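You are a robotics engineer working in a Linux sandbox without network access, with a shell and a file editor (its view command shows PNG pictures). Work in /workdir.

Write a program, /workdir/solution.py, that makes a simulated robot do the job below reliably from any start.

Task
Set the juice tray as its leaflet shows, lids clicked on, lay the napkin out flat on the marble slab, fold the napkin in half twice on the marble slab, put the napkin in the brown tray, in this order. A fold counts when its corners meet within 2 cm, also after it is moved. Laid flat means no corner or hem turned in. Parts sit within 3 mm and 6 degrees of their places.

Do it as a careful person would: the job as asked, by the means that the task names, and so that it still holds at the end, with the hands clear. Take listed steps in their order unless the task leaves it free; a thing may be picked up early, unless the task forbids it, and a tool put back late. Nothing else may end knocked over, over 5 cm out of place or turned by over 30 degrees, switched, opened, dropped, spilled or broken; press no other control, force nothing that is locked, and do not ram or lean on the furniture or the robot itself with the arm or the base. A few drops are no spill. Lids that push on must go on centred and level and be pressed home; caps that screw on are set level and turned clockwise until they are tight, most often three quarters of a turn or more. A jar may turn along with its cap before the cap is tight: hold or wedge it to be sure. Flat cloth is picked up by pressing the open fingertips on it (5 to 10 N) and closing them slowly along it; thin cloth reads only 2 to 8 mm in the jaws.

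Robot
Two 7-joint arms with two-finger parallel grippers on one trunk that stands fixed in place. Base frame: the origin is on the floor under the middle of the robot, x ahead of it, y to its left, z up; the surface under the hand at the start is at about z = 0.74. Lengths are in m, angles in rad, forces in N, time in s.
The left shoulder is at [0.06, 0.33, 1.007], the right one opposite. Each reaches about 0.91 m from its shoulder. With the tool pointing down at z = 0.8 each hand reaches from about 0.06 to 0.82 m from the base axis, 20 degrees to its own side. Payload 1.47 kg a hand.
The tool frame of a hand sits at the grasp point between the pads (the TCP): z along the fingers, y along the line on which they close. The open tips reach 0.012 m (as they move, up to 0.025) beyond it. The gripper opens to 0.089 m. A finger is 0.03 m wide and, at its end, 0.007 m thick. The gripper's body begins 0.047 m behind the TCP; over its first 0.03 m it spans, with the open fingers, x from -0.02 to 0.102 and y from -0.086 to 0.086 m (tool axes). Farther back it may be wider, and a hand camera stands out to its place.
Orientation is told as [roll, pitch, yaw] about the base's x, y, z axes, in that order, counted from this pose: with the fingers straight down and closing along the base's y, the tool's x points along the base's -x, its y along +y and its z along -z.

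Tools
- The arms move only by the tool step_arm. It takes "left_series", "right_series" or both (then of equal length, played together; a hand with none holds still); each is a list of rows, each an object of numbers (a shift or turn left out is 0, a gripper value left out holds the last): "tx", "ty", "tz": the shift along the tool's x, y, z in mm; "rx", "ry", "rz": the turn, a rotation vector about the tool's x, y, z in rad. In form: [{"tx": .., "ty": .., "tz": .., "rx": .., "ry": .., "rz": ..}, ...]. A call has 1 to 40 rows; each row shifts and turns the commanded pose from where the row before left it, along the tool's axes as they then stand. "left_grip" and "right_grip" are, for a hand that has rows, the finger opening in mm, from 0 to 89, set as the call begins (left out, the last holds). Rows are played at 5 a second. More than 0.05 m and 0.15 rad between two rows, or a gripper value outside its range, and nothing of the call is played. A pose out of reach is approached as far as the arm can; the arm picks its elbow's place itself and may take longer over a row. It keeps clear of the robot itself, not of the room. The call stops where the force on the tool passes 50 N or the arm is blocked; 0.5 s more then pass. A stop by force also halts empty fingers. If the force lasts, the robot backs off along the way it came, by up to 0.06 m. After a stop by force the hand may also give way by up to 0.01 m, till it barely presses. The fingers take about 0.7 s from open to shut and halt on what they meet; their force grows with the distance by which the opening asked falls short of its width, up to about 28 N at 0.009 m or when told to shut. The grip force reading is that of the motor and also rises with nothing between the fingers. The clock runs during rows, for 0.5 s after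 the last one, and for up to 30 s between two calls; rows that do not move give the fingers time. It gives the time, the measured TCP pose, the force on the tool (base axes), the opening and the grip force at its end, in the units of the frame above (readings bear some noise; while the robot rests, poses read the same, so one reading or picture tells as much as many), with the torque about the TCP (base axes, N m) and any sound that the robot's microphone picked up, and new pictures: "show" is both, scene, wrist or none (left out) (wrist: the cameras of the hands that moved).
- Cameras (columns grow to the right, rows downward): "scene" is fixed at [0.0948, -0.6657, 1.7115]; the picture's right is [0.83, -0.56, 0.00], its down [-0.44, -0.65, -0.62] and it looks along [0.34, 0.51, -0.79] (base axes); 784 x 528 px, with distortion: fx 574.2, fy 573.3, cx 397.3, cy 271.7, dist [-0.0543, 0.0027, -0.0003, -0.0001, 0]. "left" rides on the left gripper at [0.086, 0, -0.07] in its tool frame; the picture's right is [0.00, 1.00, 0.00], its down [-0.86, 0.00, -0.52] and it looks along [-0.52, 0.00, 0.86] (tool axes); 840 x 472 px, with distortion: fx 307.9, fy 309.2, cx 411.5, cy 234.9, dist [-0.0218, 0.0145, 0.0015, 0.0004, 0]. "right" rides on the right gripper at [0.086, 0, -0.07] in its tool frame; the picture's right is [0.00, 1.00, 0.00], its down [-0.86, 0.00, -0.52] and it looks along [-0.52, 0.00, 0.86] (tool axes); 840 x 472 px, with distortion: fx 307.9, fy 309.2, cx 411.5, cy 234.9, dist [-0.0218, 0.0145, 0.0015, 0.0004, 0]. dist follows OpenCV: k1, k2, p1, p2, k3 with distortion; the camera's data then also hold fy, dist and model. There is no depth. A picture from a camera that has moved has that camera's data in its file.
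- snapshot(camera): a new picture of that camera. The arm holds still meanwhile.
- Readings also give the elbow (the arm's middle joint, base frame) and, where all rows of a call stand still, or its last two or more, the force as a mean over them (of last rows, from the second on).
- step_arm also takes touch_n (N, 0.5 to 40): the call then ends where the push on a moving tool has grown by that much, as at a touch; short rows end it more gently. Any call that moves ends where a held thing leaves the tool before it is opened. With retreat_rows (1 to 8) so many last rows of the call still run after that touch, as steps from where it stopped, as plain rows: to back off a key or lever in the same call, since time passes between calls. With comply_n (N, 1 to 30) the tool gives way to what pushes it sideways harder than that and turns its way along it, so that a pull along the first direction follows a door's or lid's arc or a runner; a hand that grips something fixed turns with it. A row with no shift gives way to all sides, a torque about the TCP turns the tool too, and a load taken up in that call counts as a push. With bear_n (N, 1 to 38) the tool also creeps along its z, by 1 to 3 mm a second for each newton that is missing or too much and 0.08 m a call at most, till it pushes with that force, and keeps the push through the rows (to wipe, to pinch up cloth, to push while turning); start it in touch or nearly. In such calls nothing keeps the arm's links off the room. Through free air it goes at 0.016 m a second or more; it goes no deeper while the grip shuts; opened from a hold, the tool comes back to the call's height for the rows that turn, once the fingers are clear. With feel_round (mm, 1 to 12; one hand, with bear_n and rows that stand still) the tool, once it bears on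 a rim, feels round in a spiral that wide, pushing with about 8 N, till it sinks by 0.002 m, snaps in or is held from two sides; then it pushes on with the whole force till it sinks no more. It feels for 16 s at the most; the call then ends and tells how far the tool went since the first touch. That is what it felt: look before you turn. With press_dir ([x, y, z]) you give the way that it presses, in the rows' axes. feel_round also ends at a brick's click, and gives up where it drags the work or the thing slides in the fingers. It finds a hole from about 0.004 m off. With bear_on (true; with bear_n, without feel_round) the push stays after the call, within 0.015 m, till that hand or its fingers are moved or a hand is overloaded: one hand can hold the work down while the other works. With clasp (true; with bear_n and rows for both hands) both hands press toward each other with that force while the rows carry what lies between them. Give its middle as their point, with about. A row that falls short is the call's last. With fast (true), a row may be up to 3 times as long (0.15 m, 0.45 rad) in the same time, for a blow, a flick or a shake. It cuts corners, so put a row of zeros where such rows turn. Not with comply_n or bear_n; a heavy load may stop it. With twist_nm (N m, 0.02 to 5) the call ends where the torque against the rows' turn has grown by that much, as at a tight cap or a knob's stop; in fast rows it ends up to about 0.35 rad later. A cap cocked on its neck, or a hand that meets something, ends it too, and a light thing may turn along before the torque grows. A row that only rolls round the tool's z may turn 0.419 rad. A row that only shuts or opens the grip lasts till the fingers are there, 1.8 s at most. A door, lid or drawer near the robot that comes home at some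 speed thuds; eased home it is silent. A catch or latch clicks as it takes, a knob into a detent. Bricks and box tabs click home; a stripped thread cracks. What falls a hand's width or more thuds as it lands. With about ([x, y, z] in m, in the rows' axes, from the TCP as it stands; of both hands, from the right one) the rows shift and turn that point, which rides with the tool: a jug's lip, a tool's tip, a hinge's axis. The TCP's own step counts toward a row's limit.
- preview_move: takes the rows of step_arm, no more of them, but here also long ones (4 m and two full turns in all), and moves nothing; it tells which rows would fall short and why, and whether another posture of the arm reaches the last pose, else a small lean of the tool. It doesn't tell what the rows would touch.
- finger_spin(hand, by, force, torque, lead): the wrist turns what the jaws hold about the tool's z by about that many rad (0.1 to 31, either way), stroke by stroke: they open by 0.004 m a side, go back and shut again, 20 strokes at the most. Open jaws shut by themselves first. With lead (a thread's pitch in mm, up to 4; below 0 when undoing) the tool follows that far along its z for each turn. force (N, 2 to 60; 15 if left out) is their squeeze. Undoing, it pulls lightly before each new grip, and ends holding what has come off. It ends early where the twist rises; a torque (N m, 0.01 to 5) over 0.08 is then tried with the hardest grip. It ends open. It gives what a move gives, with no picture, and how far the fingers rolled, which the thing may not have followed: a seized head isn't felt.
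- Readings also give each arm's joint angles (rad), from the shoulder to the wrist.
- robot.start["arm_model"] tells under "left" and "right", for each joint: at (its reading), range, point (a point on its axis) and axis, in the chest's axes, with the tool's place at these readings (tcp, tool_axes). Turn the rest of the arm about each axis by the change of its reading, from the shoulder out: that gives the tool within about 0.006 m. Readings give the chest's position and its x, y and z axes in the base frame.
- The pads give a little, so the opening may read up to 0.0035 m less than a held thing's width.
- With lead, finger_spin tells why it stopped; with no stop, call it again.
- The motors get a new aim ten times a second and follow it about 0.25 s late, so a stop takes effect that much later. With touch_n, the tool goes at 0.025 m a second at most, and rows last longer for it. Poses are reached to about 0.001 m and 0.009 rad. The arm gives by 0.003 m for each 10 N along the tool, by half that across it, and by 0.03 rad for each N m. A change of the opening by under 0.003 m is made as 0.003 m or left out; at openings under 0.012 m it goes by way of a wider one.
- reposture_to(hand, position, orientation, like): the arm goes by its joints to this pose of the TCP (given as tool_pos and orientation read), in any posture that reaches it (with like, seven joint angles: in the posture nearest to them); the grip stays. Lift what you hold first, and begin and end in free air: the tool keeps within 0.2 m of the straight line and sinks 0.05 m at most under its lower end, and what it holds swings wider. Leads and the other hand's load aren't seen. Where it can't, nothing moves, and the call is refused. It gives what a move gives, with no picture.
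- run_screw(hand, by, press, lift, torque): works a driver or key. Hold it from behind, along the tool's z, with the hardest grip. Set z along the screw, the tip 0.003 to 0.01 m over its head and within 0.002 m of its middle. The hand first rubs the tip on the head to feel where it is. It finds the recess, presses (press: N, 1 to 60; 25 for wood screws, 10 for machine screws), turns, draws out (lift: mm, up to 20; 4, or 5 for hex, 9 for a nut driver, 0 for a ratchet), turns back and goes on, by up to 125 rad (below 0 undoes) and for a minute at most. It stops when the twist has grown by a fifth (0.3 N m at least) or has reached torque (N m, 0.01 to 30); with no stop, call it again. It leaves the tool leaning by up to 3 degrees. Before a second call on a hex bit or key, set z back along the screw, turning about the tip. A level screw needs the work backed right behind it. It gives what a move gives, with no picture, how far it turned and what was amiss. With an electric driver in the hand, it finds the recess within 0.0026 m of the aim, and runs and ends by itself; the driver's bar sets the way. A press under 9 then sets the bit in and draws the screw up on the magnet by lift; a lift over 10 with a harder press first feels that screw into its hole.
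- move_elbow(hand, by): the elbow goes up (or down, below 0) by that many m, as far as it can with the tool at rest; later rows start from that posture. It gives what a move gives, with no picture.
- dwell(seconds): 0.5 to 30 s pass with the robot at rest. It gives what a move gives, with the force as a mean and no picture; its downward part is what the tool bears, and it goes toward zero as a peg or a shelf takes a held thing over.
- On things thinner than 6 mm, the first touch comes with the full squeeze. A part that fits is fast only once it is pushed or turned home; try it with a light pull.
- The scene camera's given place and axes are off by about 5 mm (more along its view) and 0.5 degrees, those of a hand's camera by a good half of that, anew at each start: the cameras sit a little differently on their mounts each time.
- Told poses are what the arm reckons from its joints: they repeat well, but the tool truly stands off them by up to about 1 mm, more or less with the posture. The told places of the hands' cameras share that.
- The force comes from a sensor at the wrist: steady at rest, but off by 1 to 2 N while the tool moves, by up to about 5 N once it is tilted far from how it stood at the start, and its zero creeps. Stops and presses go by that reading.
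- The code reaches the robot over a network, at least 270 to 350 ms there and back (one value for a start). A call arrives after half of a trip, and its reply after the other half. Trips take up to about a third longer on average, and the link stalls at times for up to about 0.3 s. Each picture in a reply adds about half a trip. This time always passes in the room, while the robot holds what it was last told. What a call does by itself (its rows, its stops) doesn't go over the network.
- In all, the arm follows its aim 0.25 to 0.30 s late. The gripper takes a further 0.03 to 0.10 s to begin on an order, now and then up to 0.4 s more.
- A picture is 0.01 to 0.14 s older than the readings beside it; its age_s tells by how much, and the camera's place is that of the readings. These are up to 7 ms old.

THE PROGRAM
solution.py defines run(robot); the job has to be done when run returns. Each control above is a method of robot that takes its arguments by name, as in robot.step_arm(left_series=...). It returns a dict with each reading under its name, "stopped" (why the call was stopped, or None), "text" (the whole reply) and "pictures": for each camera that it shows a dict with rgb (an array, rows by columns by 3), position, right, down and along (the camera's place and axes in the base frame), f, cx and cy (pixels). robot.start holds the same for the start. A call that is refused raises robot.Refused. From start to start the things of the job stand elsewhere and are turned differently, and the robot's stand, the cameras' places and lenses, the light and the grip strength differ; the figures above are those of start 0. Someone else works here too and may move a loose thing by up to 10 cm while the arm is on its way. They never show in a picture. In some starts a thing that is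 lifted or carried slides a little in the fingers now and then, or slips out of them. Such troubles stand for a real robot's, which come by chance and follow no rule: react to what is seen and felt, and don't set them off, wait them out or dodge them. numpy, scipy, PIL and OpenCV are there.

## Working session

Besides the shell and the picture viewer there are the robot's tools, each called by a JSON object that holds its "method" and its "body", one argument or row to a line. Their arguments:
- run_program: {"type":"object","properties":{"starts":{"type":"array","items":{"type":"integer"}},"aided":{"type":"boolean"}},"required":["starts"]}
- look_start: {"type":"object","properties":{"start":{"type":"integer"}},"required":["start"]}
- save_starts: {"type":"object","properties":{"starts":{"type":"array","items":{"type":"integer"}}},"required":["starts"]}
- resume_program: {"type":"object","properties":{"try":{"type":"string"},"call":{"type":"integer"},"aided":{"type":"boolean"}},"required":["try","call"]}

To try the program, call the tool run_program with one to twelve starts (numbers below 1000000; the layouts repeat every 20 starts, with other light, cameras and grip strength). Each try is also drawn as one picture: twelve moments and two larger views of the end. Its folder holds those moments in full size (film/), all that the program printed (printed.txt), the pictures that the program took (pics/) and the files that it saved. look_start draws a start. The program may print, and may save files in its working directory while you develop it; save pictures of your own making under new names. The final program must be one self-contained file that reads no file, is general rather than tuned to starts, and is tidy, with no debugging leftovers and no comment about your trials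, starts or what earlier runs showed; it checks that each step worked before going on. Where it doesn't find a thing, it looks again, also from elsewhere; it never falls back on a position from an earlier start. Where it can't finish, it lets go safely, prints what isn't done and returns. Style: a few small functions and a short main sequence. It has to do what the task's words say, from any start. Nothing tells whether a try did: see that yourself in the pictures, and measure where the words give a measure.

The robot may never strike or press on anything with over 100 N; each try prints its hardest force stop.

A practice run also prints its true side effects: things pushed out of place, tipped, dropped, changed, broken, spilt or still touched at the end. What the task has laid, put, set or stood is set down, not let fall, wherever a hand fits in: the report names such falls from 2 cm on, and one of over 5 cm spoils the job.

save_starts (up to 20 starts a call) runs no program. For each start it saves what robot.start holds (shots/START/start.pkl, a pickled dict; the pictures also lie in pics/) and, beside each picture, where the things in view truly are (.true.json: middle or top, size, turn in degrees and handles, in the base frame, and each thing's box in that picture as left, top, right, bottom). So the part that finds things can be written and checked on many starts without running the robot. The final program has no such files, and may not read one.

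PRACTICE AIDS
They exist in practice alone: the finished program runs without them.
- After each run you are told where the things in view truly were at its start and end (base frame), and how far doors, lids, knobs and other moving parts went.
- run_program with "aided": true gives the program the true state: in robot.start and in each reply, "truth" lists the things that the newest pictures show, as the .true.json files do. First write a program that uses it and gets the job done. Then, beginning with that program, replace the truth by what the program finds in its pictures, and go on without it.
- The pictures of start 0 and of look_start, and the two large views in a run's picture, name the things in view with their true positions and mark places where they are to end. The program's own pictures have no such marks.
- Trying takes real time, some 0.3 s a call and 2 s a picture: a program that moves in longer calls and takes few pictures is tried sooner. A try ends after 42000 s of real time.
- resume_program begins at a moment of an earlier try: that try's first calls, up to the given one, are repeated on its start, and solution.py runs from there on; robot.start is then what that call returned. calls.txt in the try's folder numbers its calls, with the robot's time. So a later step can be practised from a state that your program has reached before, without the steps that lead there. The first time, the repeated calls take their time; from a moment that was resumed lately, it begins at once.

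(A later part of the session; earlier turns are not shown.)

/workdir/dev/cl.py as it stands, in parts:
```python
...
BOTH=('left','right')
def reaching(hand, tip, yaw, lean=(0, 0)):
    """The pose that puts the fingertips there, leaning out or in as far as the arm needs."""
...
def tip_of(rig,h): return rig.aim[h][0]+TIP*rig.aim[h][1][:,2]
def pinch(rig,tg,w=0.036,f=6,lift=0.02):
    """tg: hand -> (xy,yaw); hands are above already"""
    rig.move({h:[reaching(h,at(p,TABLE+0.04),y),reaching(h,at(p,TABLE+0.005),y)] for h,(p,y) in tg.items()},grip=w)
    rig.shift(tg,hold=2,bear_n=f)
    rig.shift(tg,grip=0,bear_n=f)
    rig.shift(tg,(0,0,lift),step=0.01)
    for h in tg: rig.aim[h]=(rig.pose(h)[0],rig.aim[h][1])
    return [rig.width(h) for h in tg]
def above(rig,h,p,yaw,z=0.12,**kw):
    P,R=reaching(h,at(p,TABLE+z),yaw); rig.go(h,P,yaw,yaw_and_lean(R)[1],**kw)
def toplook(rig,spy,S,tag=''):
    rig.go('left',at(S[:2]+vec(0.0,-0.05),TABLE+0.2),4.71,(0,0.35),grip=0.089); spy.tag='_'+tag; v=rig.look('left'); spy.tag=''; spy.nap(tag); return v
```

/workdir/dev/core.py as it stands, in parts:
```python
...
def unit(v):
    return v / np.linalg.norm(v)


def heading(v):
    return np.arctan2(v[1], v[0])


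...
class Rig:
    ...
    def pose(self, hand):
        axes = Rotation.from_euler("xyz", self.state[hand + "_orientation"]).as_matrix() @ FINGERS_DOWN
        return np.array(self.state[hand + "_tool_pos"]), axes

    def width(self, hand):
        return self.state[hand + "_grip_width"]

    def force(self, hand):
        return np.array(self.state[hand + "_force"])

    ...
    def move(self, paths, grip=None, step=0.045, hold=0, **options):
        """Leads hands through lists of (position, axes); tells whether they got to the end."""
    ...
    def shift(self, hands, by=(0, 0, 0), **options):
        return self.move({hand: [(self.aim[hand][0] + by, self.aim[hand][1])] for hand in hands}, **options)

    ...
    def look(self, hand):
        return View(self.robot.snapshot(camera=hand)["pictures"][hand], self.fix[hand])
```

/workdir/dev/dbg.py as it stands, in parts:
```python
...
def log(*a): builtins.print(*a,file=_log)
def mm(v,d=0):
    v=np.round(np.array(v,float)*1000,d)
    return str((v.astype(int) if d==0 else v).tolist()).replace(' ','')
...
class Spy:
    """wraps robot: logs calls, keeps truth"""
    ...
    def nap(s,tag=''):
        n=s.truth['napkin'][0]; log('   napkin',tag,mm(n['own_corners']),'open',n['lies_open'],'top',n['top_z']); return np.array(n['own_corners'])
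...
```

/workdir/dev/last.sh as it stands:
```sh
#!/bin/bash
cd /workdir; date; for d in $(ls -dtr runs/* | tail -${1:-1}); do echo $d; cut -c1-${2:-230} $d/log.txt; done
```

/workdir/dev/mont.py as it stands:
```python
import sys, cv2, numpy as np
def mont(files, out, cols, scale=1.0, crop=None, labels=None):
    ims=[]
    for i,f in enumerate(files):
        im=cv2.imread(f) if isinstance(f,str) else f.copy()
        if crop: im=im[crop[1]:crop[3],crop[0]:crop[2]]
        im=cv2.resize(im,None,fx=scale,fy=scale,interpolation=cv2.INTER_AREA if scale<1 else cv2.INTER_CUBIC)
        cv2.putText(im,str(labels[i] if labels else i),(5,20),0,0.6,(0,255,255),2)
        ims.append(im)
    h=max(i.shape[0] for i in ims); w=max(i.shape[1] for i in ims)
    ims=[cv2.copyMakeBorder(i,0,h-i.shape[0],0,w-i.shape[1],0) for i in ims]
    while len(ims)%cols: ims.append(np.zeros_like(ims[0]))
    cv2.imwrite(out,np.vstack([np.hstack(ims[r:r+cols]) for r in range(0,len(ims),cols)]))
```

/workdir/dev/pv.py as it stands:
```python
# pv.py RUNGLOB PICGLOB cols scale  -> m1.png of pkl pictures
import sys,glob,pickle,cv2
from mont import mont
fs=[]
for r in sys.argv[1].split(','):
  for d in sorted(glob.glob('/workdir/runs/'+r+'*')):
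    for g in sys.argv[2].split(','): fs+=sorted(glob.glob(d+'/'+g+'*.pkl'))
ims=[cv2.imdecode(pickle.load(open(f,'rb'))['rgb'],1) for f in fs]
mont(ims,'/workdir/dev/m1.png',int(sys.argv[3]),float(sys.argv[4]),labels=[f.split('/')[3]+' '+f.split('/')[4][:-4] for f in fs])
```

```bash
cd /workdir && dev/last.sh 4 170; cd dev; python pv.py 015 p 4 0.47
```

```text
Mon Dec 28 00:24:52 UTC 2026
runs/015_start0
   napkin  [[785,207,744],[773,114,741],[644,35,741],[612,262,741]] open 0.4 top 0.801
d -0.6807499795163845
[1] t=3  |l [633,244,886] F[-0.2, 0.1, -0.1] w88.8 g0   W4
[2] pic p01_l
[3] t=6  |l [633,244,770] F[-0.6, 0.1, 0.5] w35.9 g0   W11
[4] t=7 bear_n=6 |l [634,244,767] F[-1.9, -0.3, 7.6] w36.5 g1   W17
[5] t=9 bear_n=6 |l [635,245,767] F[-0.4, 0.4, 6.1] w0.0 g20   W26
[6] t=10  |l [632,245,783] F[-0.5, -0.1, -0.1] w0.0 g21 stopped in row 2 (left hand): the held thing left the tool; the comman  W33
[7] t=13  |l [365,246,814] F[-0.1, 0.0, 0.0] w0.0 g21   W38
[8] t=18  |r [465,-25,964] F[-0.2, 0.0, 0.2] w88.8 g0   W44
[9] pic p02_r
   napkin  [[786,208,743],[773,114,741],[642,37,741],[595,266,747]] open 0.41 top 0.801
d 1.023225401181168
[10] t=20  |r [653,58,884] F[-0.3, 0.0, 0.3] w88.8 g0   W49
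[11] pic p03_r
[12] t=22  |r [654,58,769] F[-0.2, 0.0, 0.5] w35.9 g0   W54
[13] t=24 bear_n=6 |r [655,59,768] F[-0.6, -0.7, 6.9] w35.9 g1   W61
[14] t=26 bear_n=6 |r [655,59,766] F[-0.8, -0.9, 5.6] w0.0 g22   W69
[15] t=27  |r [655,58,783] F[-0.1, -0.3, 0.3] w0.0 g21   W74
[16] t=32  |l [565,237,1075] F[-0.4, 0.3, -0.1] w0.0 g21 |r [564,13,1077] F[0.0, 0.0, 0.4] w0.0 g21   W81
[17] t=34  |l [654,238,1075] F[-0.5, 0.0, 0.0] w0.0 g20 |r [648,9,1075] F[-0.1, 0.2, 0.3] w0.0 g21   W85
   napkin  [[786,208,743],[773,114,741],[647,45,741],[596,266,747]] open 0.41 top 0.801
[18] t=40  |l [365,238,768] F[0.0, 0.1, 0.3] w0.0 g21 |r [364,14,770] F[-0.3, -0.5, 0.3] w0.0 g21   W94
[19] t=42 bear_n=3 |l [365,238,765] F[-0.3, 0.4, 2.1] w0.0 g21 |r [364,14,766] F[-0.4, -0.1, 0.0] w0.0 g21   W96
[20] t=44 bear_n=3 |l [355,248,765] F[0.4, -1.5, 3.1] w40.0 g0 |r [355,4,765] F[1.8, 0.6, 3.3] w40.0 g0   W99
[21] t=45  |l [353,248,844] F[-0.4, 0.4, 0.1] w40.0 g0 |r [354,2,842] F[-0.1, 0.2, 0.3] w40.0 g0   W100
[22] t=47  |r [363,-277,982] F[-0.2, -0.4, 0.3] w40.0 g0   W103
[23] t=54  |l [465,75,939] F[-0.7, -0.4, 0.0] w88.3 g0   W112
[24] pic p04_l_flat
   napkin flat [[786,208,743],[773,114,741],[647,45,741],[596,266,747]] open 0.41 top 0.801
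runs/015_start8
   napkin  [[705,415,751],[761,356,741],[705,202,741],[531,348,741]] open 0.41 top 0.79
d 0.051879549552013016
[1] t=3  |l [559,349,884] F[0.0, -0.8, 0.3] w88.8 g0   W4
[2] pic p01_l
[3] t=6  |l [558,350,770] F[0.1, 0.3, 0.8] w36.4 g0   W9
[4] t=7 bear_n=6 |l [558,349,766] F[-1.5, -0.2, 5.7] w36.4 g1   W16
[5] t=13 bear_n=6 |l [559,349,766] F[-0.4, -0.4, 5.6] w1.6 g4   W46
[6] t=14  |l [557,349,783] F[-0.6, -0.3, 0.4] w1.2 g4   W53
[7] t=18  |l [365,396,815] F[-0.2, -0.3, 0.3] w0.0 g0 stopped in row 10 (left hand): the held thing left the tool; the comma  W68
[8] t=26  |r [466,125,966] F[-0.1, 0.0, 0.1] w88.8 g0   W78
[9] pic p02_r
   napkin  [[606,484,741],[711,340,742],[495,172,741],[353,398,741]] open 0.83 top 0.77
d 1.3817784811551994
[10] t=30  |r [500,197,886] F[-0.3, -0.1, 0.1] w88.8 g0   W84
[11] pic p03_r
[12] t=32  |r [501,199,772] F[-0.3, 0.7, 0.2] w36.4 g0   W88
[13] t=33 bear_n=6 |r [501,199,767] F[-0.9, -1.0, 5.7] w36.9 g1   W94
[14] t=39 bear_n=6 |r [502,200,767] F[-0.3, -0.4, 6.8] w1.6 g4   W127
[15] t=40  |r [500,198,781] F[-0.3, 0.0, -0.2] w1.2 g2   W135
[16] t=45  |l [565,387,1075] F[-0.2, -0.1, 1.0] w0.0 g0 |r [558,158,1074] F[-0.6, -0.3, -1.1] w1.2 g2   W157
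[17] t=47  |l [624,387,1074] F[-0.2, -0.1, 0.4] w0.0 g0 |r [615,156,1073] F[-0.9, -0.5, -1.2] w0.4 g0 stopped in row 4 (right hand): the held thing left the tool; the com
   napkin  [[476,293,741],[629,109,741],[717,130,748],[620,132,742]] open 0.32 top 0.785
[18] t=53  |l [365,388,769] F[-0.3, -0.2, 0.2] w0.0 g0 |r [364,164,769] F[0.1, 0.2, -0.1] w0.4 g0   W178
[19] t=54 bear_n=3 |l [365,388,766] F[0.1, -0.2, 0.6] w0.0 g0 |r [365,163,766] F[-0.6, 0.0, 0.4] w0.4 g0   W180
[20] t=56 bear_n=3 |l [356,398,764] F[0.8, -0.7, 3.0] w40.0 g0 |r [355,153,765] F[0.9, 1.1, 2.7] w40.4 g0   W183
[21] t=57  |l [354,398,843] F[-0.1, -0.4, 0.6] w40.0 g0 |r [354,152,843] F[-0.4, 0.0, -0.2] w40.4 g0   W185
[22] t=60  |r [364,-126,983] F[-0.1, -0.1, -0.1] w40.4 g0   W188
[23] t=67  |l [464,225,940] F[-0.3, -0.2, 0.7] w88.8 g0   W197
[24] pic p04_l_flat
   napkin flat [[476,293,741],[629,109,741],[717,130,748],[620,132,742]] open 0.32 top 0.785
runs/015_start15
   napkin  [[875,277,749],[891,218,754],[746,89,783],[693,288,741]] open 0.38 top 0.801
d -0.5605067282810201
[1] t=2  |l [716,273,885] F[0.1, 0.0, 0.8] w88.9 g0   W3
[2] pic p01_l
[3] t=5  |l [715,274,769] F[0.2, 0.0, -0.1] w35.9 g0   W9
[4] t=6 bear_n=6 |l [717,273,765] F[-1.3, 0.2, 5.5] w35.9 g1   W16
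[5] t=12 bear_n=6 |l [717,273,766] F[0.0, -0.1, 6.0] w1.6 g3   W49
[6] t=13  |l [715,274,781] F[0.1, -0.1, -0.1] w1.2 g2   W56
[7] t=17  |l [416,294,815] F[0.1, 0.0, -0.1] w1.2 g2   W75
[8] t=21  |r [516,25,965] F[0.2, -0.1, -0.3] w88.9 g0   W95
[9] pic p02_r
   napkin  [[598,388,741],[685,269,741],[481,84,741],[396,320,765]] open 0.68 top 0.795
d 1.1665019448848601
[10] t=25  |r [491,109,884] F[0.0, -0.2, -0.2] w88.9 g0   W115
[11] pic p03_r
[12] t=27  |r [491,108,769] F[-0.1, 0.2, -0.3] w35.5 g0   W127
[13] t=28 bear_n=6 |r [492,110,767] F[-1.2, -0.7, 5.7] w35.5 g0   W135
[14] t=30 bear_n=6 |r [492,110,767] F[-1.1, 0.0, 5.4] w0.0 g21   W147
[15] t=32  |r [490,108,782] F[0.1, -0.5, -0.1] w0.0 g21   W155
[16] t=36  |l [615,286,1075] F[-0.1, -0.1, -0.2] w1.2 g2 |r [611,59,1074] F[1.1, 0.7, -0.3] w0.0 g20   W177
[17] t=38  |l [701,287,1075] F[-0.1, -0.2, -0.4] w1.2 g2 |r [695,58,1072] F[2.3, 1.2, 0.1] w0.0 g20   W189
   napkin  [[681,304,812],[684,197,741],[681,300,837],[708,310,1022]] open 0.17 top 1.051
[18] t=44  |l [415,287,770] F[0.1, 0.0, 0.0] w1.2 g2 |r [416,63,769] F[0.1, 0.1, -0.3] w0.0 g20   W222
[19] t=46 bear_n=3 |l [416,287,767] F[-0.4, 0.0, 2.4] w1.2 g2 |r [416,63,766] F[0.2, -0.1, -0.2] w0.0 g20   W232
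[20] t=48 bear_n=3 |l [405,298,766] F[-0.1, -0.6, 1.9] w40.6 g0 |r [406,54,765] F[1.3, 1.3, 3.2] w40.2 g0   W243
[21] t=49  |l [405,299,845] F[-0.4, -0.2, -0.4] w40.2 g0 |r [405,53,843] F[0.0, 0.2, 0.3] w40.2 g0   W250
[22] t=51  |r [413,-226,984] F[0.0, 0.0, -0.1] w40.2 g0   W253
[23] t=58  |l [515,125,939] F[-0.3, 0.0, -0.2] w88.9 g0   W262
[24] pic p04_l_flat
   napkin flat [[581,316,741],[618,193,741],[542,296,741],[413,309,741]] open 0.35 top 0.78
runs/015_start14
   napkin  [[648,351,779],[697,286,741],[615,174,766],[469,331,741]] open 0.41 top 0.788
d -0.07168585752734558
[1] t=3  |l [496,329,885] F[0.0, 0.1, 0.0] w88.8 g0   W4
[2] pic p01_l
[3] t=6  |l [496,329,770] F[0.1, 0.0, 0.2] w36.4 g0   W9
[4] t=7 bear_n=6 |l [497,328,766] F[-0.6, -0.7, 6.6] w36.4 g0   W18
[5] t=9 bear_n=6 |l [498,328,766] F[-0.3, 0.4, 6.4] w1.6 g28   W26
[6] t=10  |l [495,329,783] F[-0.1, 0.0, 0.2] w1.6 g28   W34
[7] t=15  |l [266,395,816] F[0.2, 0.0, 0.4] w1.6 g28   W61
[8] t=23  |r [366,124,965] F[0.1, -0.1, 0.2] w88.8 g0   W105
[9] pic p02_r
   napkin  [[441,450,741],[518,296,741],[266,192,741],[226,396,778]] open 0.65 top 0.806
d 1.014418319650842
[10] t=26  |r [281,215,885] F[0.0, 0.0, 0.3] w88.8 g0   W124
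[11] pic p03_r
[12] t=28  |r [281,215,770] F[0.2, 0.4, 0.3] w36.0 g0   W141
[13] t=30 bear_n=6 |r [281,216,766] F[0.1, -1.4, 6.1] w36.0 g1   W152
[14] t=32 bear_n=6 |r [281,216,766] F[-0.4, -0.8, 6.0] w0.0 g24   W165
[15] t=33  |r [280,214,782] F[0.1, 0.1, -0.1] w0.0 g22   W172
[16] t=37  |l [466,388,1076] F[-0.1, -0.1, 0.0] w1.6 g28 |r [462,161,1075] F[-0.2, 0.5, 0.0] w0.0 g23   W198
[17] t=40  |l [556,387,1075] F[-0.3, -0.1, -0.2] w1.6 g28 |r [549,158,1074] F[0.0, -0.2, 0.3] w0.0 g22   W213
   napkin  [[534,415,829],[546,309,749],[526,402,870],[522,402,1050]] open 0.17 top 1.066
[18] t=46  |l [267,387,770] F[0.5, 0.0, 2.1] w1.6 g28 |r [265,164,769] F[0.2, 0.1, 0.1] w0.0 g23   W253
[19] t=47 bear_n=3 |l [267,387,770] F[0.3, -0.2, 2.7] w1.6 g28 |r [265,164,765] F[0.1, 0.1, 0.2] w0.0 g23   W263
[20] t=49 bear_n=3 |l [255,398,769] F[0.0, -0.2, -0.1] w39.6 g0 |r [256,153,764] F[1.4, 0.9, 3.0] w40.0 g0   W274
[21] t=50  |l [256,399,849] F[0.0, -0.1, 0.2] w39.6 g0 |r [255,152,842] F[0.3, 0.0, -0.1] w40.0 g0   W281
[22] t=53  |r [263,-126,983] F[-0.1, 0.1, 0.1] w40.0 g0   W285
[23] t=60  |l [365,224,940] F[-0.2, 0.3, 0.3] w88.8 g0   W294
[24] pic p04_l_flat
   napkin flat [[400,369,741],[469,349,778],[349,389,741],[234,383,748]] open 0.3 top 0.779
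```

View /workdir/dev/m1.png

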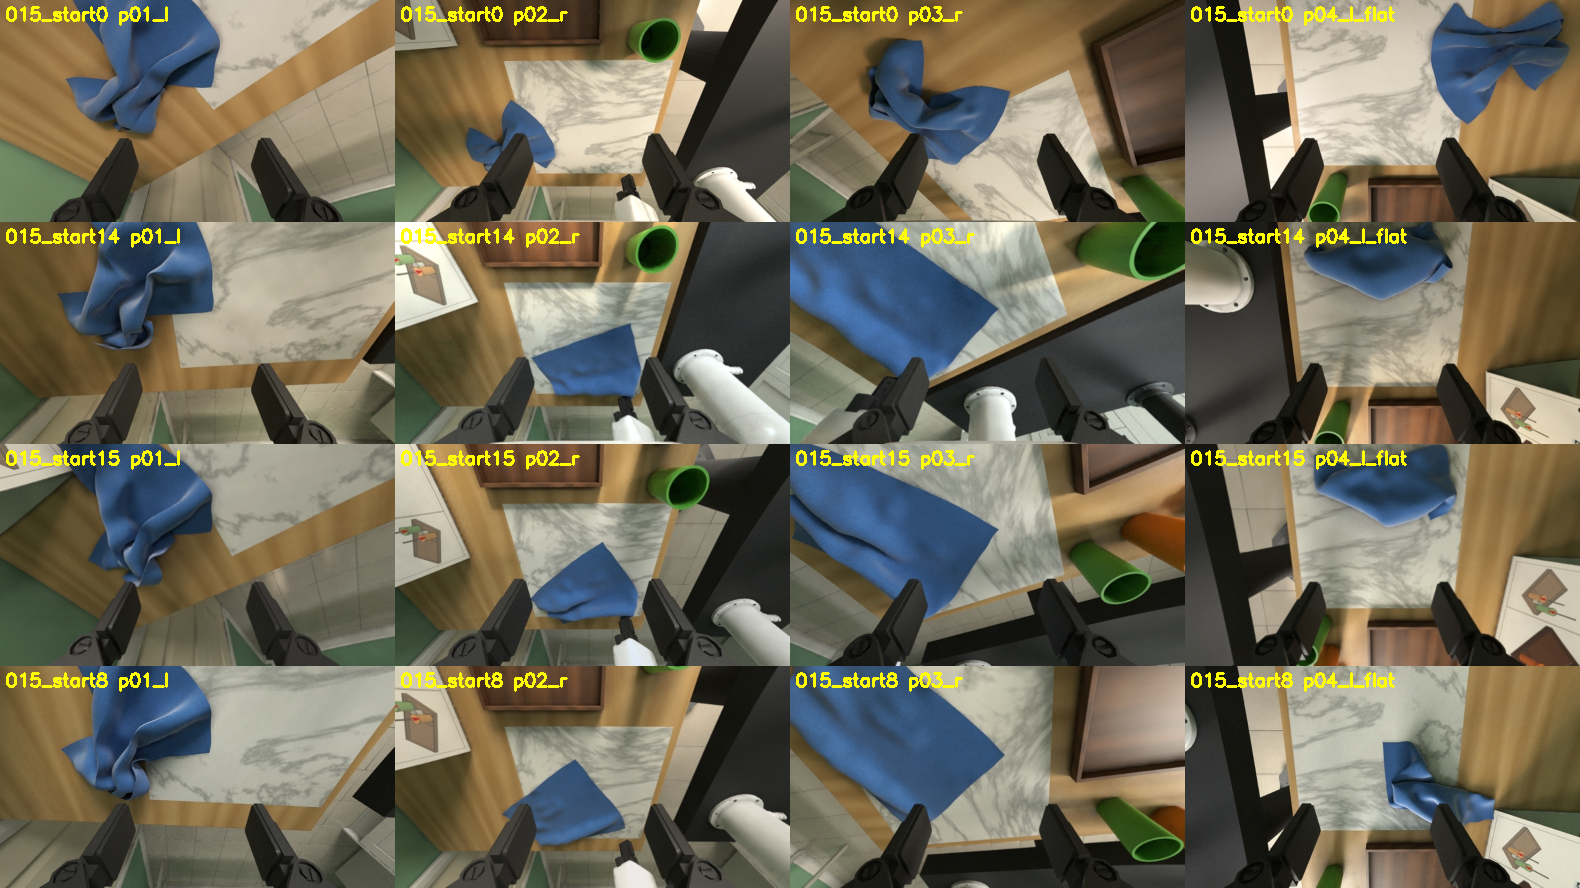

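```bash
cd /workdir && ls runs/015_start8; head -8 runs/015_start8/calls.txt | cut -c1-300; grep -h "shut" runs/0*/log.txt | cut -c1-200 | head -20
```

```text
calls.txt
film
film.png
log.txt
p01_l.pkl
p02_r.pkl
p03_r.pkl
p04_l_flat.pkl
pics
printed.txt
solution.py
1 3.4 s step_arm
2 3.8 s snapshot
3 5.6 s step_arm
4 7.1 s step_arm
5 13.1 s step_arm
6 14.4 s step_arm
7 17.5 s step_arm
8 25.7 s step_arm
[5] shut t=78.4 | l [0.4802 0.2723 0.766 ] e=[ 0.9  0.4 -0.7] F=[-1.6, 0.3, 7.9] w=0.0 gf=18.1 | r [0.4483 0.0481 0.7666] e=[1.1 0.6 0.1] F=[-0.8, 0.0, 8.6] w=0.0021 gf=2.6   wall 64
[5] shut t=74.7 | l [0.4776 0.2723 0.7662] e=[ 0.4 -0.1 -0.8] F=[-0.3, -0.7, 7.1] w=0.0 gf=20.5 | r [0.4455 0.0481 0.7662] e=[ 0.2  0.  -0.7] F=[-0.6, -0.9, 7.1] w=0.0 gf=20.3   wall 37
[5] shut t=78.2 | l [0.4708 0.2724 0.7665] e=[ 0.5 -0.8  0. ] F=[0.3, -0.8, 7.0] w=0.0036 gf=2.8 | r [0.4382 0.0494 0.7669] e=[-0.1  0.8  0.4] F=[-1.0, -0.1, 8.4] w=0.0088 gf=24.7   wall 62
[5] shut t=73.0 | l [0.4816 0.2718 0.7662] e=[ 0.8  0.  -0.7] F=[-1.0, 0.6, 7.7] w=0.0 gf=19.9 | r [0.449  0.0473 0.766 ] e=[ 0.6 -0.1 -0.7] F=[0.0, -1.1, 7.3] w=0.0 gf=20.3   wall 30
[5] shut t=78.9 | l [359,289,767] e[0,1,1] F[-0.2, -0.6, 5.9] w=2.3 gf=4.0 | r [327,65,767] e[1,0,1] F[0.7, 0.5, 5.6] w=2.1 gf=24.9   wall 74
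[5] shut t=78.5 | l [358,289,767] e[0,0,0] F[-0.7, -0.4, 3.0] w=2.3 gf=8.2 | r [326,64,766] e[0,0,-1] F[-0.3, 0.0, 2.9] w=0.0 gf=18.6   wall 96
[13] shut t=91.7 | l [408,282,769] e[0,0,0] F[0.2, -0.7, 4.8] w=1.7 gf=25.5 | r [376,58,766] e[0,1,0] F[-1.0, -0.1, 5.3] w=2.1 gf=25.2   wall 238
[21] shut t=105.6 | l [320,305,767] e[1,0,-1] F[-0.3, -0.5, 2.3] w=0.0 gf=20.4 | r [285,60,767] e[0,0,0] F[-0.4, 0.1, 2.5] w=1.7 gf=24.9   wall 381
```

```bash
cd /workdir && cat > solution.py <<'E'
import sys; sys.path.insert(0,'/workdir/dev')
from cl import *
def run(robot):
    spy=Spy(robot,False); rig=Rig(spy)
    above(rig,'right',vec(0.3,-0.3),1.57,0.22)
    c=spy.nap()[:,:2]; C=c.mean(0)
    h='left'
    def st(): return f"t{rig.state['time']:.1f} w{rig.width(h)*1000:.1f} g{rig.state[h+'_grasp_force']:.0f} z{rig.pose(h)[0][2]*1000:.0f} F{rig.force(h)[2]:.1f}"
    k=0
    for w,f,steps,hold in [(0.05,6,[0],0),(0.05,6,[0],6),(0.05,8,[0.035,0.02,0],0),(0.065,6,[0],0),(0.05,9,[0],0),(0.05,5,[0.04,0.03,0.02,0.012,0],0)]:
        k+=1; p=C+vec(0.03*(k%3-1),0.03*(k%2)); yaw=1.57+0.3*(k%3-1)
        above(rig,h,p,yaw,0.05,grip=w)
        rig.move({h:[reaching(h,at(p,TABLE+0.003),yaw)]})
        rig.shift([h],hold=2,bear_n=f); o=f'{w} {f} {steps} {hold}: '+st()
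        for s in steps: rig.shift([h],grip=s,bear_n=f,hold=hold); o+=' | '+st()
        if k==1: log(rig.state['text'])
        rig.shift([h],(0,0,0.025),step=0.01); log(o,'| lift',st(),rig.state['stopped'])
        rig.move({h:[reaching(h,at(p,TABLE+0.003),yaw)]})
        rig.shift([h],hold=2,bear_n=3); rig.shift([h],grip=0.075,bear_n=3); rig.shift([h],(0,0,0.04)); spy.nap()
    toplook(rig,spy,C,'flat')
E
```

```text
(no output)
```

{"method": "resume_program", "body": {
  "try": "006_start7",
  "call": 24,
  "aided": true
}}

```text
start 7: the program ran to its end; ended at 180 s after 63 calls; force stops 0; side effects: none; picture: runs/016_start7/film.png
truly, at the start (base frame, m): white spice shaker middle [0.487, -0.423, 0.767], turned 169.0 degrees; green juice cup middle [0.209, -0.042, 0.782], turned 42.0 degrees; steel straw middle [0.387, -0.398, 0.82], turned -82.0 degrees; orange juice cup middle [0.252, -0.136, 0.782], turned -69.0 degrees; steel straw middle [0.431, -0.392, 0.82], turned -82.0 degrees; green cup lid middle [0.287, -0.329, 0.754], turned -74.0 degrees; orange cup lid middle [0.235, -0.245, 0.754], turned -88.0 degrees; napkin middle [0.519, 0.201, 0.755], its own corners [[0.593, 0.254, 0.757], [0.625, 0.206, 0.741], [0.556, 0.066, 0.747], [0.391, 0.229, 0.741]], 41% lying open; marble slab top [0.365, 0.175, 0.74], turned -90.0 degrees; brown tray top [0.445, -0.135, 0.746], turned -90.0 degrees; brown tray middle [0.445, -0.19, 0.751], turned -90.0 degrees; steel straw holder middle [0.409, -0.395, 0.762], turned -82.0 degrees; leaflet middle [0.707, -0.221, 0.873], turned -83.0 degrees; green pusher middle [0.42, -0.51, 0.781], turned -90.0 degrees; black pulp beaker middle [0.255, -0.472, 0.767], turned -90.0 degrees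; green froth sieve middle [0.34, -0.505, 0.752], turned -90.0 degrees
truly, at the end (base frame, m): white spice shaker middle [0.487, -0.423, 0.767], turned 169.0 degrees; green juice cup middle [0.209, -0.042, 0.782], turned 42.0 degrees; steel straw middle [0.387, -0.398, 0.82], turned -82.0 degrees; orange juice cup middle [0.252, -0.136, 0.782], turned -69.0 degrees; steel straw middle [0.431, -0.392, 0.82], turned -82.0 degrees; green cup lid middle [0.287, -0.329, 0.754], turned -74.0 degrees; orange cup lid middle [0.235, -0.245, 0.754], turned -88.0 degrees; napkin middle [0.339, 0.184, 0.744], its own corners [[0.47, 0.301, 0.741], [0.48, 0.085, 0.741], [0.218, 0.047, 0.741], [0.23, 0.301, 0.741]], 83% lying open; marble slab top [0.365, 0.175, 0.74], turned -90.0 degrees; brown tray top [0.445, -0.135, 0.746], turned -90.0 degrees; steel straw holder middle [0.409, -0.395, 0.762], turned -82.0 degrees; black pulp beaker middle [0.255, -0.472, 0.767], turned -90.0 degrees; brown tray middle [0.445, -0.19, 0.751], turned -90.0 degrees; green froth sieve middle [0.34, -0.505, 0.752], turned -90.0 degrees; green pusher middle [0.42, -0.51, 0.781], turned -90.0 degrees; red feed hopper middle [0.515, -0.525, 0.76], turned -90.0 degrees
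```

```bash
cd /workdir && dev/last.sh 1 330
```

```text
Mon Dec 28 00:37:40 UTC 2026
runs/016_start7
   napkin  [[496,292,741],[458,23,742],[203,57,741],[227,298,744]] open 0.95 top 0.757
time: 75.5
left_tool_pos: [0.3475, 0.1972, 0.7663]
left_orientation: [-0.004, 0.005, 1.569]
left_force: [0.4, -0.3, 2.1]
left_moment: [0.03, -0.01, 0.01]
left_grip_width: 0.0021
left_grasp_force: 3.3
left_joint angles: [1.281, -0.063, -0.876, 2.8, -0.12, 0.379, -1.056]
left_elbow: [0.1029, 0.3271, 1.302]
right_tool_pos: [0.3003, -0.2999, 0.9848]
right_orientation: [0.002, 0.002, 1.571]
right_force: [-0.3, 0.0, 0.0]
right_moment: [0.0, -0.04, 0.01]
right_grip_width: 0.0397
right_grasp_force: 0.2
right_joint angles: [1.262, -1.257, -0.716, 2.599, -0.677, 1.681, 2.484]
right_elbow: [0.0118, -0.594, 1.135]
left joints allow a turn about the tool's z of: [2.793, -4.014]
chest position: [-0.0001, -0.0, 1.007]
chest axes: [[1.0, 0.0, 0.0001], [0.0, 1.0, 0.0], [-0.0001, 0.0, 1.0]]
0.05 6 [0] 0: t69.6 w50.8 g2 z764 F9.3 | t75.5 w2.1 g3 z766 F2.1 | lift t77.0 w2.1 g2 z790 F-0.3 None
   napkin  [[487,296,741],[463,25,741],[200,56,741],[227,305,741]] open 0.95 top 0.752
0.05 6 [0] 6: t87.3 w50.8 g2 z764 F9.2 | t91.0 w2.1 g25 z766 F8.6 | lift t92.5 w2.1 g25 z788 F0.3 None
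   napkin  [[470,285,741],[468,37,741],[200,41,741],[219,297,741]] open 0.91 top 0.765
0.05 8 [0.035, 0.02, 0] 0: t103.0 w50.8 g3 z765 F12.2 | t104.5 w32.3 g1 z766 F8.2 | t106.0 w19.1 g1 z767 F8.1 | t111.9 w2.3 g4 z766 F8.1 | lift t113.3 w2.3 g4 z788 F0.1 None
   napkin  [[460,300,741],[456,45,741],[197,49,741],[224,303,741]] open 0.87 top 0.762
0.065 6 [0] 0: t123.2 w65.5 g1 z761 F2.2 | t129.1 w2.7 g6 z767 F5.3 | lift t130.5 w2.3 g5 z789 F-0.2 None
   napkin  [[463,277,741],[460,67,741],[191,47,741],[237,302,741]] open 0.8 top 0.767
0.05 9 [0] 0: t140.5 w51.2 g3 z764 F12.6 | t143.0 w2.1 g24 z767 F8.7 | lift t144.4 w2.1 g25 z788 F-0.3 None
   napkin  [[457,301,741],[448,75,741],[215,42,741],[233,301,741]] open 0.77 top 0.771
0.05 5 [0.04, 0.03, 0.02, 0.012, 0] 0: t155.1 w50.4 g2 z765 F7.9 | t156.5 w39.3 g0 z766 F3.4 | t158.0 w29.6 g2 z767 F5.8 | t159.3 w19.5 g0 z767 F4.6 | t160.6 w9.7 g1 z767 F3.0 | t166.5 w2.1 g6 z767 F3.2 | lift t168.0 w2.1 g6 z790 F-0.6 None
   napkin  [[470,301,741],[480,85,741],[218,47,741],[230,301,741]] open 0.83 top 0.766
   napkin flat [[470,301,741],[480,85,741],[218,47,741],[230,301,741]] open 0.83 top 0.766
```

```bash
cd /workdir
python - <<'E'
import re
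s=open('/workdir/dev/cl.py').read()
a=s.index('def pinch'); b=s.index('def above')
s=s[:a]+'''def stt(rig,hs): return ' '.join(f"{h[0]}:w{rig.width(h)*1000:.1f},g{rig.state[h+'_grasp_force']:.0f},z{rig.pose(h)[0][2]*1000:.0f},F{rig.force(h)[2]:.1f}" for h in hs)+f" t{rig.state['time']:.1f}"
def pinch(rig,tg,w=0.05,f=6,lift=0.02,hold=6):
    """tg: hand -> (xy,yaw); hands are above already"""
    rig.move({h:[reaching(h,at(p,TABLE+0.04),y),reaching(h,at(p,TABLE+0.006),y)] for h,(p,y) in tg.items()},grip=w)
    rig.shift(tg,hold=2,bear_n=f); o=stt(rig,tg)
    rig.shift(tg,grip=0,bear_n=f,hold=hold); o+=' | '+stt(rig,tg)
    rig.shift(tg,(0,0,lift),step=0.01); log(f'[{rig.robot.n}] pinch',o,'|',stt(rig,tg))
    for h in tg: rig.aim[h]=(rig.pose(h)[0],rig.aim[h][1])
    return [rig.width(h) for h in tg]
'''+s[b:]
s+='''
def gaps(c,tag):
    d=lambda i,j: mm(c[i,:2]-c[j,:2])
    log('   gaps',tag,'0-3',d(0,3),'1-2',d(1,2),'0-1',d(0,1),'3-2',d(3,2),'max',mm(max(np.linalg.norm(a-b) for a in c for b in c)))
'''
open('/workdir/dev/cl.py','w').write(s)
E
cat > solution.py <<'E'
import sys; sys.path.insert(0,'/workdir/dev')
from cl import *
def run(robot):
    spy=Spy(robot,False); rig=Rig(spy)
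    S=vec(0.365,0.175)
    c=spy.nap()[:,:2]; c[3]=c[0]+c[2]-c[1]
    L=(c[0]+c[3])/2; Rr=(c[1]+c[2])/2; u=unit(L-Rr); L=L-0.028*u; Rr=Rr+0.028*u; a=heading(u); half=np.linalg.norm(L-Rr)/2
    above(rig,'left',L,a+np.pi); above(rig,'right',Rr,a)
    pinch(rig,{'left':(L,a+np.pi),'right':(Rr,a)})
    def hem(x,h,lean=0): return {'left':reaching('left',at(S+vec(x,half),TABLE+h),4.712,(lean,0)),'right':reaching('right',at(S+vec(x,-half),TABLE+h),1.571,(lean,0))}
    def path(pts):
        ps=[hem(*q) for q in pts]; return {h:[q[h] for q in ps] for h in BOTH}
    rig.move(path([(0,0.15),(0.14,0.16)]),step=0.025,hold=3); gaps(spy.nap(),'hang')
    rig.move(path([(0.13,0.125,0),(0.08,0.095,0.15),(0.02,0.05,0.35),(-0.04,0.012,0.55)]),step=0.02); spy.nap(); log(stt(rig,BOTH))
    rig.shift(BOTH,grip=0.02,hold=1)
    rig.move(path([(-0.07,0.03,0.55),(-0.07,0.1,0.3)]),step=0.02)
    above(rig,'right',S+vec(-0.1,-0.4),1.57,0.22)
    toplook(rig,spy,S,'fold1'); c=spy.nap(); gaps(c,'fold1'); log('call',spy.n)
E
```

```text
(no output)
```

{"method": "resume_program", "body": {
  "try": "006_start7",
  "call": 24,
  "aided": true
}}

```text
start 7: the program ran to its end; ended at 99 s after 13 calls; force stops 0; side effects: none; picture: runs/017_start7/film.png
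truly, at the start (base frame, m): white spice shaker middle [0.487, -0.423, 0.767], turned 169.0 degrees; green juice cup middle [0.209, -0.042, 0.782], turned 42.0 degrees; steel straw middle [0.387, -0.398, 0.82], turned -82.0 degrees; orange juice cup middle [0.252, -0.136, 0.782], turned -69.0 degrees; steel straw middle [0.431, -0.392, 0.82], turned -82.0 degrees; green cup lid middle [0.287, -0.329, 0.754], turned -74.0 degrees; orange cup lid middle [0.235, -0.245, 0.754], turned -88.0 degrees; napkin middle [0.519, 0.201, 0.755], its own corners [[0.593, 0.254, 0.757], [0.625, 0.206, 0.741], [0.556, 0.066, 0.747], [0.391, 0.229, 0.741]], 41% lying open; marble slab top [0.365, 0.175, 0.74], turned -90.0 degrees; brown tray top [0.445, -0.135, 0.746], turned -90.0 degrees; brown tray middle [0.445, -0.19, 0.751], turned -90.0 degrees; steel straw holder middle [0.409, -0.395, 0.762], turned -82.0 degrees; leaflet middle [0.707, -0.221, 0.873], turned -83.0 degrees; green pusher middle [0.42, -0.51, 0.781], turned -90.0 degrees; black pulp beaker middle [0.255, -0.472, 0.767], turned -90.0 degrees; green froth sieve middle [0.34, -0.505, 0.752], turned -90.0 degrees
truly, at the end (base frame, m): white spice shaker middle [0.487, -0.423, 0.767], turned 169.0 degrees; green juice cup middle [0.209, -0.042, 0.782], turned 42.0 degrees; steel straw middle [0.387, -0.398, 0.82], turned -82.0 degrees; orange juice cup middle [0.252, -0.136, 0.782], turned -69.0 degrees; steel straw middle [0.431, -0.392, 0.82], turned -82.0 degrees; green cup lid middle [0.287, -0.329, 0.754], turned -74.0 degrees; orange cup lid middle [0.235, -0.245, 0.754], turned -88.0 degrees; napkin middle [0.38, 0.17, 0.743], its own corners [[0.425, 0.319, 0.741], [0.446, 0.047, 0.742], [0.435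, 0.029, 0.746], [0.454, 0.288, 0.755]], 52% lying open; marble slab top [0.365, 0.175, 0.74], turned -90.0 degrees; brown tray top [0.445, -0.135, 0.746], turned -90.0 degrees; brown tray middle [0.445, -0.19, 0.751], turned -90.0 degrees; steel straw holder middle [0.409, -0.395, 0.762], turned -82.0 degrees; black pulp beaker middle [0.255, -0.472, 0.767], turned -90.0 degrees; green froth sieve middle [0.34, -0.505, 0.752], turned -90.0 degrees; green pusher middle [0.42, -0.51, 0.781], turned -90.0 degrees; red feed hopper middle [0.515, -0.525, 0.76], turned -90.0 degrees
```

```bash
cd /workdir && dev/last.sh 1 330; cd dev; python pv.py 017 p 1 1
```

```text
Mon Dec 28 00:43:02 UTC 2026
runs/017_start7
   napkin  [[496,292,741],[458,23,742],[203,57,741],[227,298,744]] open 0.95 top 0.757
[6] pinch l:w50.4,g1,z765,F5.6 r:w50.0,g0,z765,F3.1 t73.6 | l:w2.1,g25,z767,F4.5 r:w2.3,g4,z766,F6.8 t80.7 | l:w2.1,g25,z784,F0.1 r:w2.3,g5,z784,F-0.2 t82.0
   napkin  [[520,317,800],[519,48,778],[505,35,786],[507,288,768]] open 0.1 top 0.917
   gaps hang 0-3 [13,29] 1-2 [14,13] 0-1 [1,269] 3-2 [2,253] max 283
   napkin  [[425,319,741],[446,46,742],[435,29,746],[454,288,755]] open 0.51 top 0.768
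l:w2.1,g25,z777,F0.2 r:w2.3,g5,z774,F-0.1 t89.5
   napkin fold1 [[425,319,741],[446,47,742],[435,29,746],[454,288,755]] open 0.52 top 0.758
   napkin  [[425,319,741],[446,47,742],[435,29,746],[454,288,755]] open 0.52 top 0.758
   gaps fold1 0-3 [-29,31] 1-2 [11,18] 0-1 [-21,272] 3-2 [19,259] max 290
call 13
```

View /workdir/dev/m1.png

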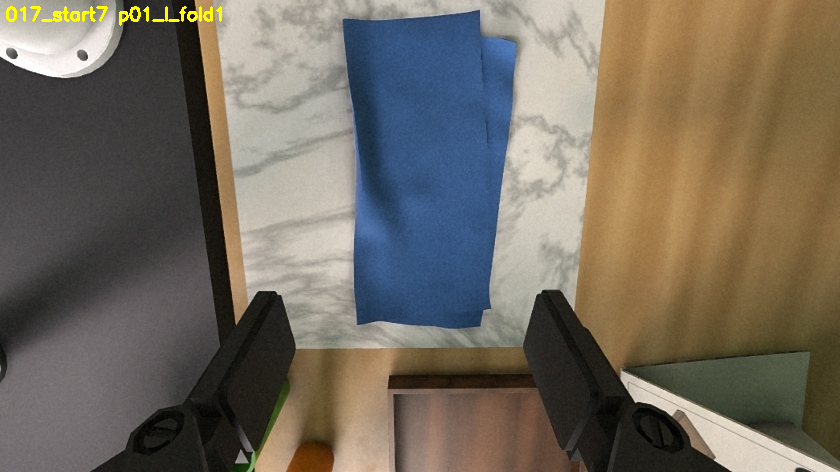

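```bash
cd /workdir && cat > solution.py <<'E'
import sys; sys.path.insert(0,'/workdir/dev')
from cl import *
def run(robot):
    spy=Spy(robot,False); rig=Rig(spy); h='left'
    S=vec(0.365,0.175)
    c=spy.nap()[:,:2]
    for f,d in [(2,vec(0.015,-0.015,0)),(5,vec(0.012,-0.012,0))]:
        p=c[0]+vec(-0.025,-0.04)
        above(rig,h,p,4.712,0.03,grip=0)
        rig.move({h:[reaching(h,at(p,TABLE+0.006),4.712)]})
        rig.shift([h],hold=4,bear_n=f); log(stt(rig,[h]))
        rig.shift([h],d,step=0.005,bear_n=f); log(stt(rig,[h]),rig.force(h)); rig.shift([h],(0,0,0.03)); c=spy.nap()[:,:2]; gaps(c,'drag')
    toplook(rig,spy,S,'drag')
    p=c.mean(0)+vec(-0.065,0)
    above(rig,h,p,3.14+0.1)
    pinch(rig,{h:(p,3.14+0.1)},w=0.055,f=8)
    rig.move({h:[reaching(h,at(p,TABLE+0.15),3.14),reaching(h,at(p+vec(0,0.13),TABLE+0.16),3.14)]},step=0.025,hold=3); gaps(spy.nap(),'hang')
    above(rig,'right',S+vec(0.05,-0.15),1.57,0.12); rig.look('right'); above(rig,'right',S+vec(-0.1,-0.4),1.57,0.22)
    rig.move({h:[reaching(h,at(p+vec(0,y),TABLE+z),3.14,(0,l)) for y,z,l in [(0.12,0.125,0),(0.07,0.095,0.15),(0.01,0.05,0.35),(-0.05,0.014,0.55)]]},step=0.02); spy.nap()
    rig.shift([h],grip=0.02,hold=1)
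    rig.shift([h],(0,-0.03,0.018),step=0.02); rig.shift([h],(0,0,0.07))
    toplook(rig,spy,S,'fold2'); c=spy.nap(); gaps(c,'fold2'); log('call',spy.n)
E
```

```text
(no output)
```

{"method": "resume_program", "body": {
  "try": "017_start7",
  "call": 13,
  "aided": true
}}

```text
start 7: the program ran to its end; ended at 94 s after 27 calls; force stops 0; side effects: none; picture: runs/018_start7/film.png
truly, at the start (base frame, m): white spice shaker middle [0.487, -0.423, 0.767], turned 169.0 degrees; green juice cup middle [0.209, -0.042, 0.782], turned 42.0 degrees; steel straw middle [0.387, -0.398, 0.82], turned -82.0 degrees; orange juice cup middle [0.252, -0.136, 0.782], turned -69.0 degrees; steel straw middle [0.431, -0.392, 0.82], turned -82.0 degrees; green cup lid middle [0.287, -0.329, 0.754], turned -74.0 degrees; orange cup lid middle [0.235, -0.245, 0.754], turned -88.0 degrees; napkin middle [0.519, 0.201, 0.755], its own corners [[0.593, 0.254, 0.757], [0.625, 0.206, 0.741], [0.556, 0.066, 0.747], [0.391, 0.229, 0.741]], 41% lying open; marble slab top [0.365, 0.175, 0.74], turned -90.0 degrees; brown tray top [0.445, -0.135, 0.746], turned -90.0 degrees; brown tray middle [0.445, -0.19, 0.751], turned -90.0 degrees; steel straw holder middle [0.409, -0.395, 0.762], turned -82.0 degrees; leaflet middle [0.707, -0.221, 0.873], turned -83.0 degrees; green pusher middle [0.42, -0.51, 0.781], turned -90.0 degrees; black pulp beaker middle [0.255, -0.472, 0.767], turned -90.0 degrees; green froth sieve middle [0.34, -0.505, 0.752], turned -90.0 degrees
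truly, at the end (base frame, m): white spice shaker middle [0.487, -0.423, 0.767], turned 169.0 degrees; green juice cup middle [0.209, -0.042, 0.782], turned 42.0 degrees; steel straw middle [0.387, -0.398, 0.82], turned -82.0 degrees; orange juice cup middle [0.252, -0.136, 0.782], turned -69.0 degrees; steel straw middle [0.431, -0.392, 0.82], turned -82.0 degrees; green cup lid middle [0.287, -0.329, 0.754], turned -74.0 degrees; orange cup lid middle [0.235, -0.245, 0.754], turned -88.0 degrees; napkin middle [0.447, 0.217, 0.75], its own corners [[0.512, 0.314, 0.741], [0.494, 0.202, 0.741], [0.455, 0.22, 0.751], [0.485, 0.286, 0.757]], 30% lying open; marble slab top [0.365, 0.175, 0.74], turned -90.0 degrees; brown tray top [0.445, -0.135, 0.746], turned -90.0 degrees; brown tray middle [0.445, -0.19, 0.751], turned -90.0 degrees; steel straw holder middle [0.409, -0.395, 0.762], turned -82.0 degrees; black pulp beaker middle [0.255, -0.472, 0.767], turned -90.0 degrees; green froth sieve middle [0.34, -0.505, 0.752], turned -90.0 degrees; green pusher middle [0.42, -0.51, 0.781], turned -90.0 degrees; red feed hopper middle [0.515, -0.525, 0.76], turned -90.0 degrees
```

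```bash
cd /workdir && dev/last.sh 1 330; cd dev; python pv.py 018 p 2 0.8
```

```text
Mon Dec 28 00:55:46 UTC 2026
runs/018_start7
   napkin  [[421,347,741],[526,181,744],[318,66,741],[209,235,776]] open 0.74 top 0.79
[1] t=42  |l [385,302,797] F[0.0, -0.3, 0.0] w2.1 g25 stopped in row 34 (right hand): the held thing left the tool; the comm  W65
l:w2.1,g25,z768,F1.5 t45.4
l:w2.1,g25,z768,F2.3 t47.3 [-0.7  0.8  2.3]
   napkin  [[490,334,741],[546,155,742],[440,121,743],[411,312,774]] open 0.51 top 0.791
   gaps drag 0-3 [79,22] 1-2 [106,34] 0-1 [-56,179] 3-2 [-29,191] max 219
l:w2.1,g25,z768,F4.3 t53.0
l:w2.1,g25,z768,F4.4 t54.7 [-1.3  0.8  4.4]
   napkin  [[557,307,742],[547,114,742],[435,118,743],[477,302,771]] open 0.49 top 0.793
   gaps drag 0-3 [80,5] 1-2 [112,-4] 0-1 [10,193] 3-2 [42,184] max 225
[11] t=58  |l [394,166,901] F[0.4, 0.1, -0.3] w88.8 g0  {'left hand out of reach, approached as far as the arm can': 'row 7 (row 7: the arm would meet the other arm; short by 0.03 m and 0.052 rad)'} W202
   napkin drag [[557,307,742],[547,114,742],[435,118,743],[483,277,745]] open 0.51 top 0.772
[17] pinch l:w55.2,g2,z764,F9.2 t64.9 | l:w2.3,g6,z767,F8.7 t68.4 | l:w2.3,g6,z783,F-0.6 t69.7
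   napkin  [[497,325,741],[485,299,810],[448,323,828],[480,378,777]] open 0.16 top 0.92
   gaps hang 0-3 [17,-53] 1-2 [37,-24] 0-1 [12,26] 3-2 [32,55] max 100
   napkin  [[511,314,741],[492,201,741],[456,217,751],[485,286,757]] open 0.3 top 0.771
   napkin fold2 [[512,314,741],[494,202,741],[455,220,751],[485,286,757]] open 0.3 top 0.774
   napkin  [[512,314,741],[494,202,741],[455,220,751],[485,286,757]] open 0.3 top 0.774
   gaps fold2 0-3 [27,28] 1-2 [39,-18] 0-1 [18,112] 3-2 [30,66] max 113
call 27
```

View /workdir/dev/m1.png

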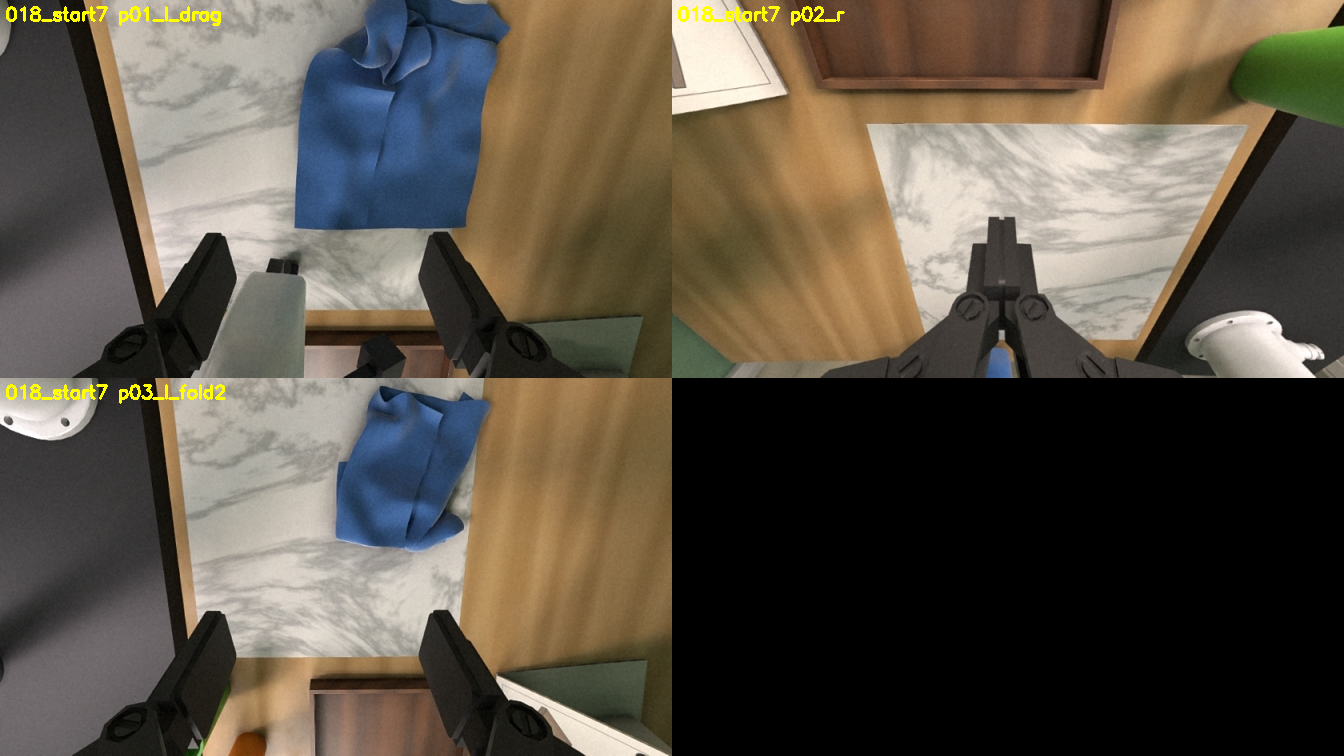

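```bash
cd /workdir && tail -2 runs/017_start7/calls.txt; sed -i 's/do echo $d;/do echo $d $(tail -1 $d\/calls.txt);/' dev/last.sh
```

```text
36 98.1 s step_arm
37 98.4 s snapshot
```

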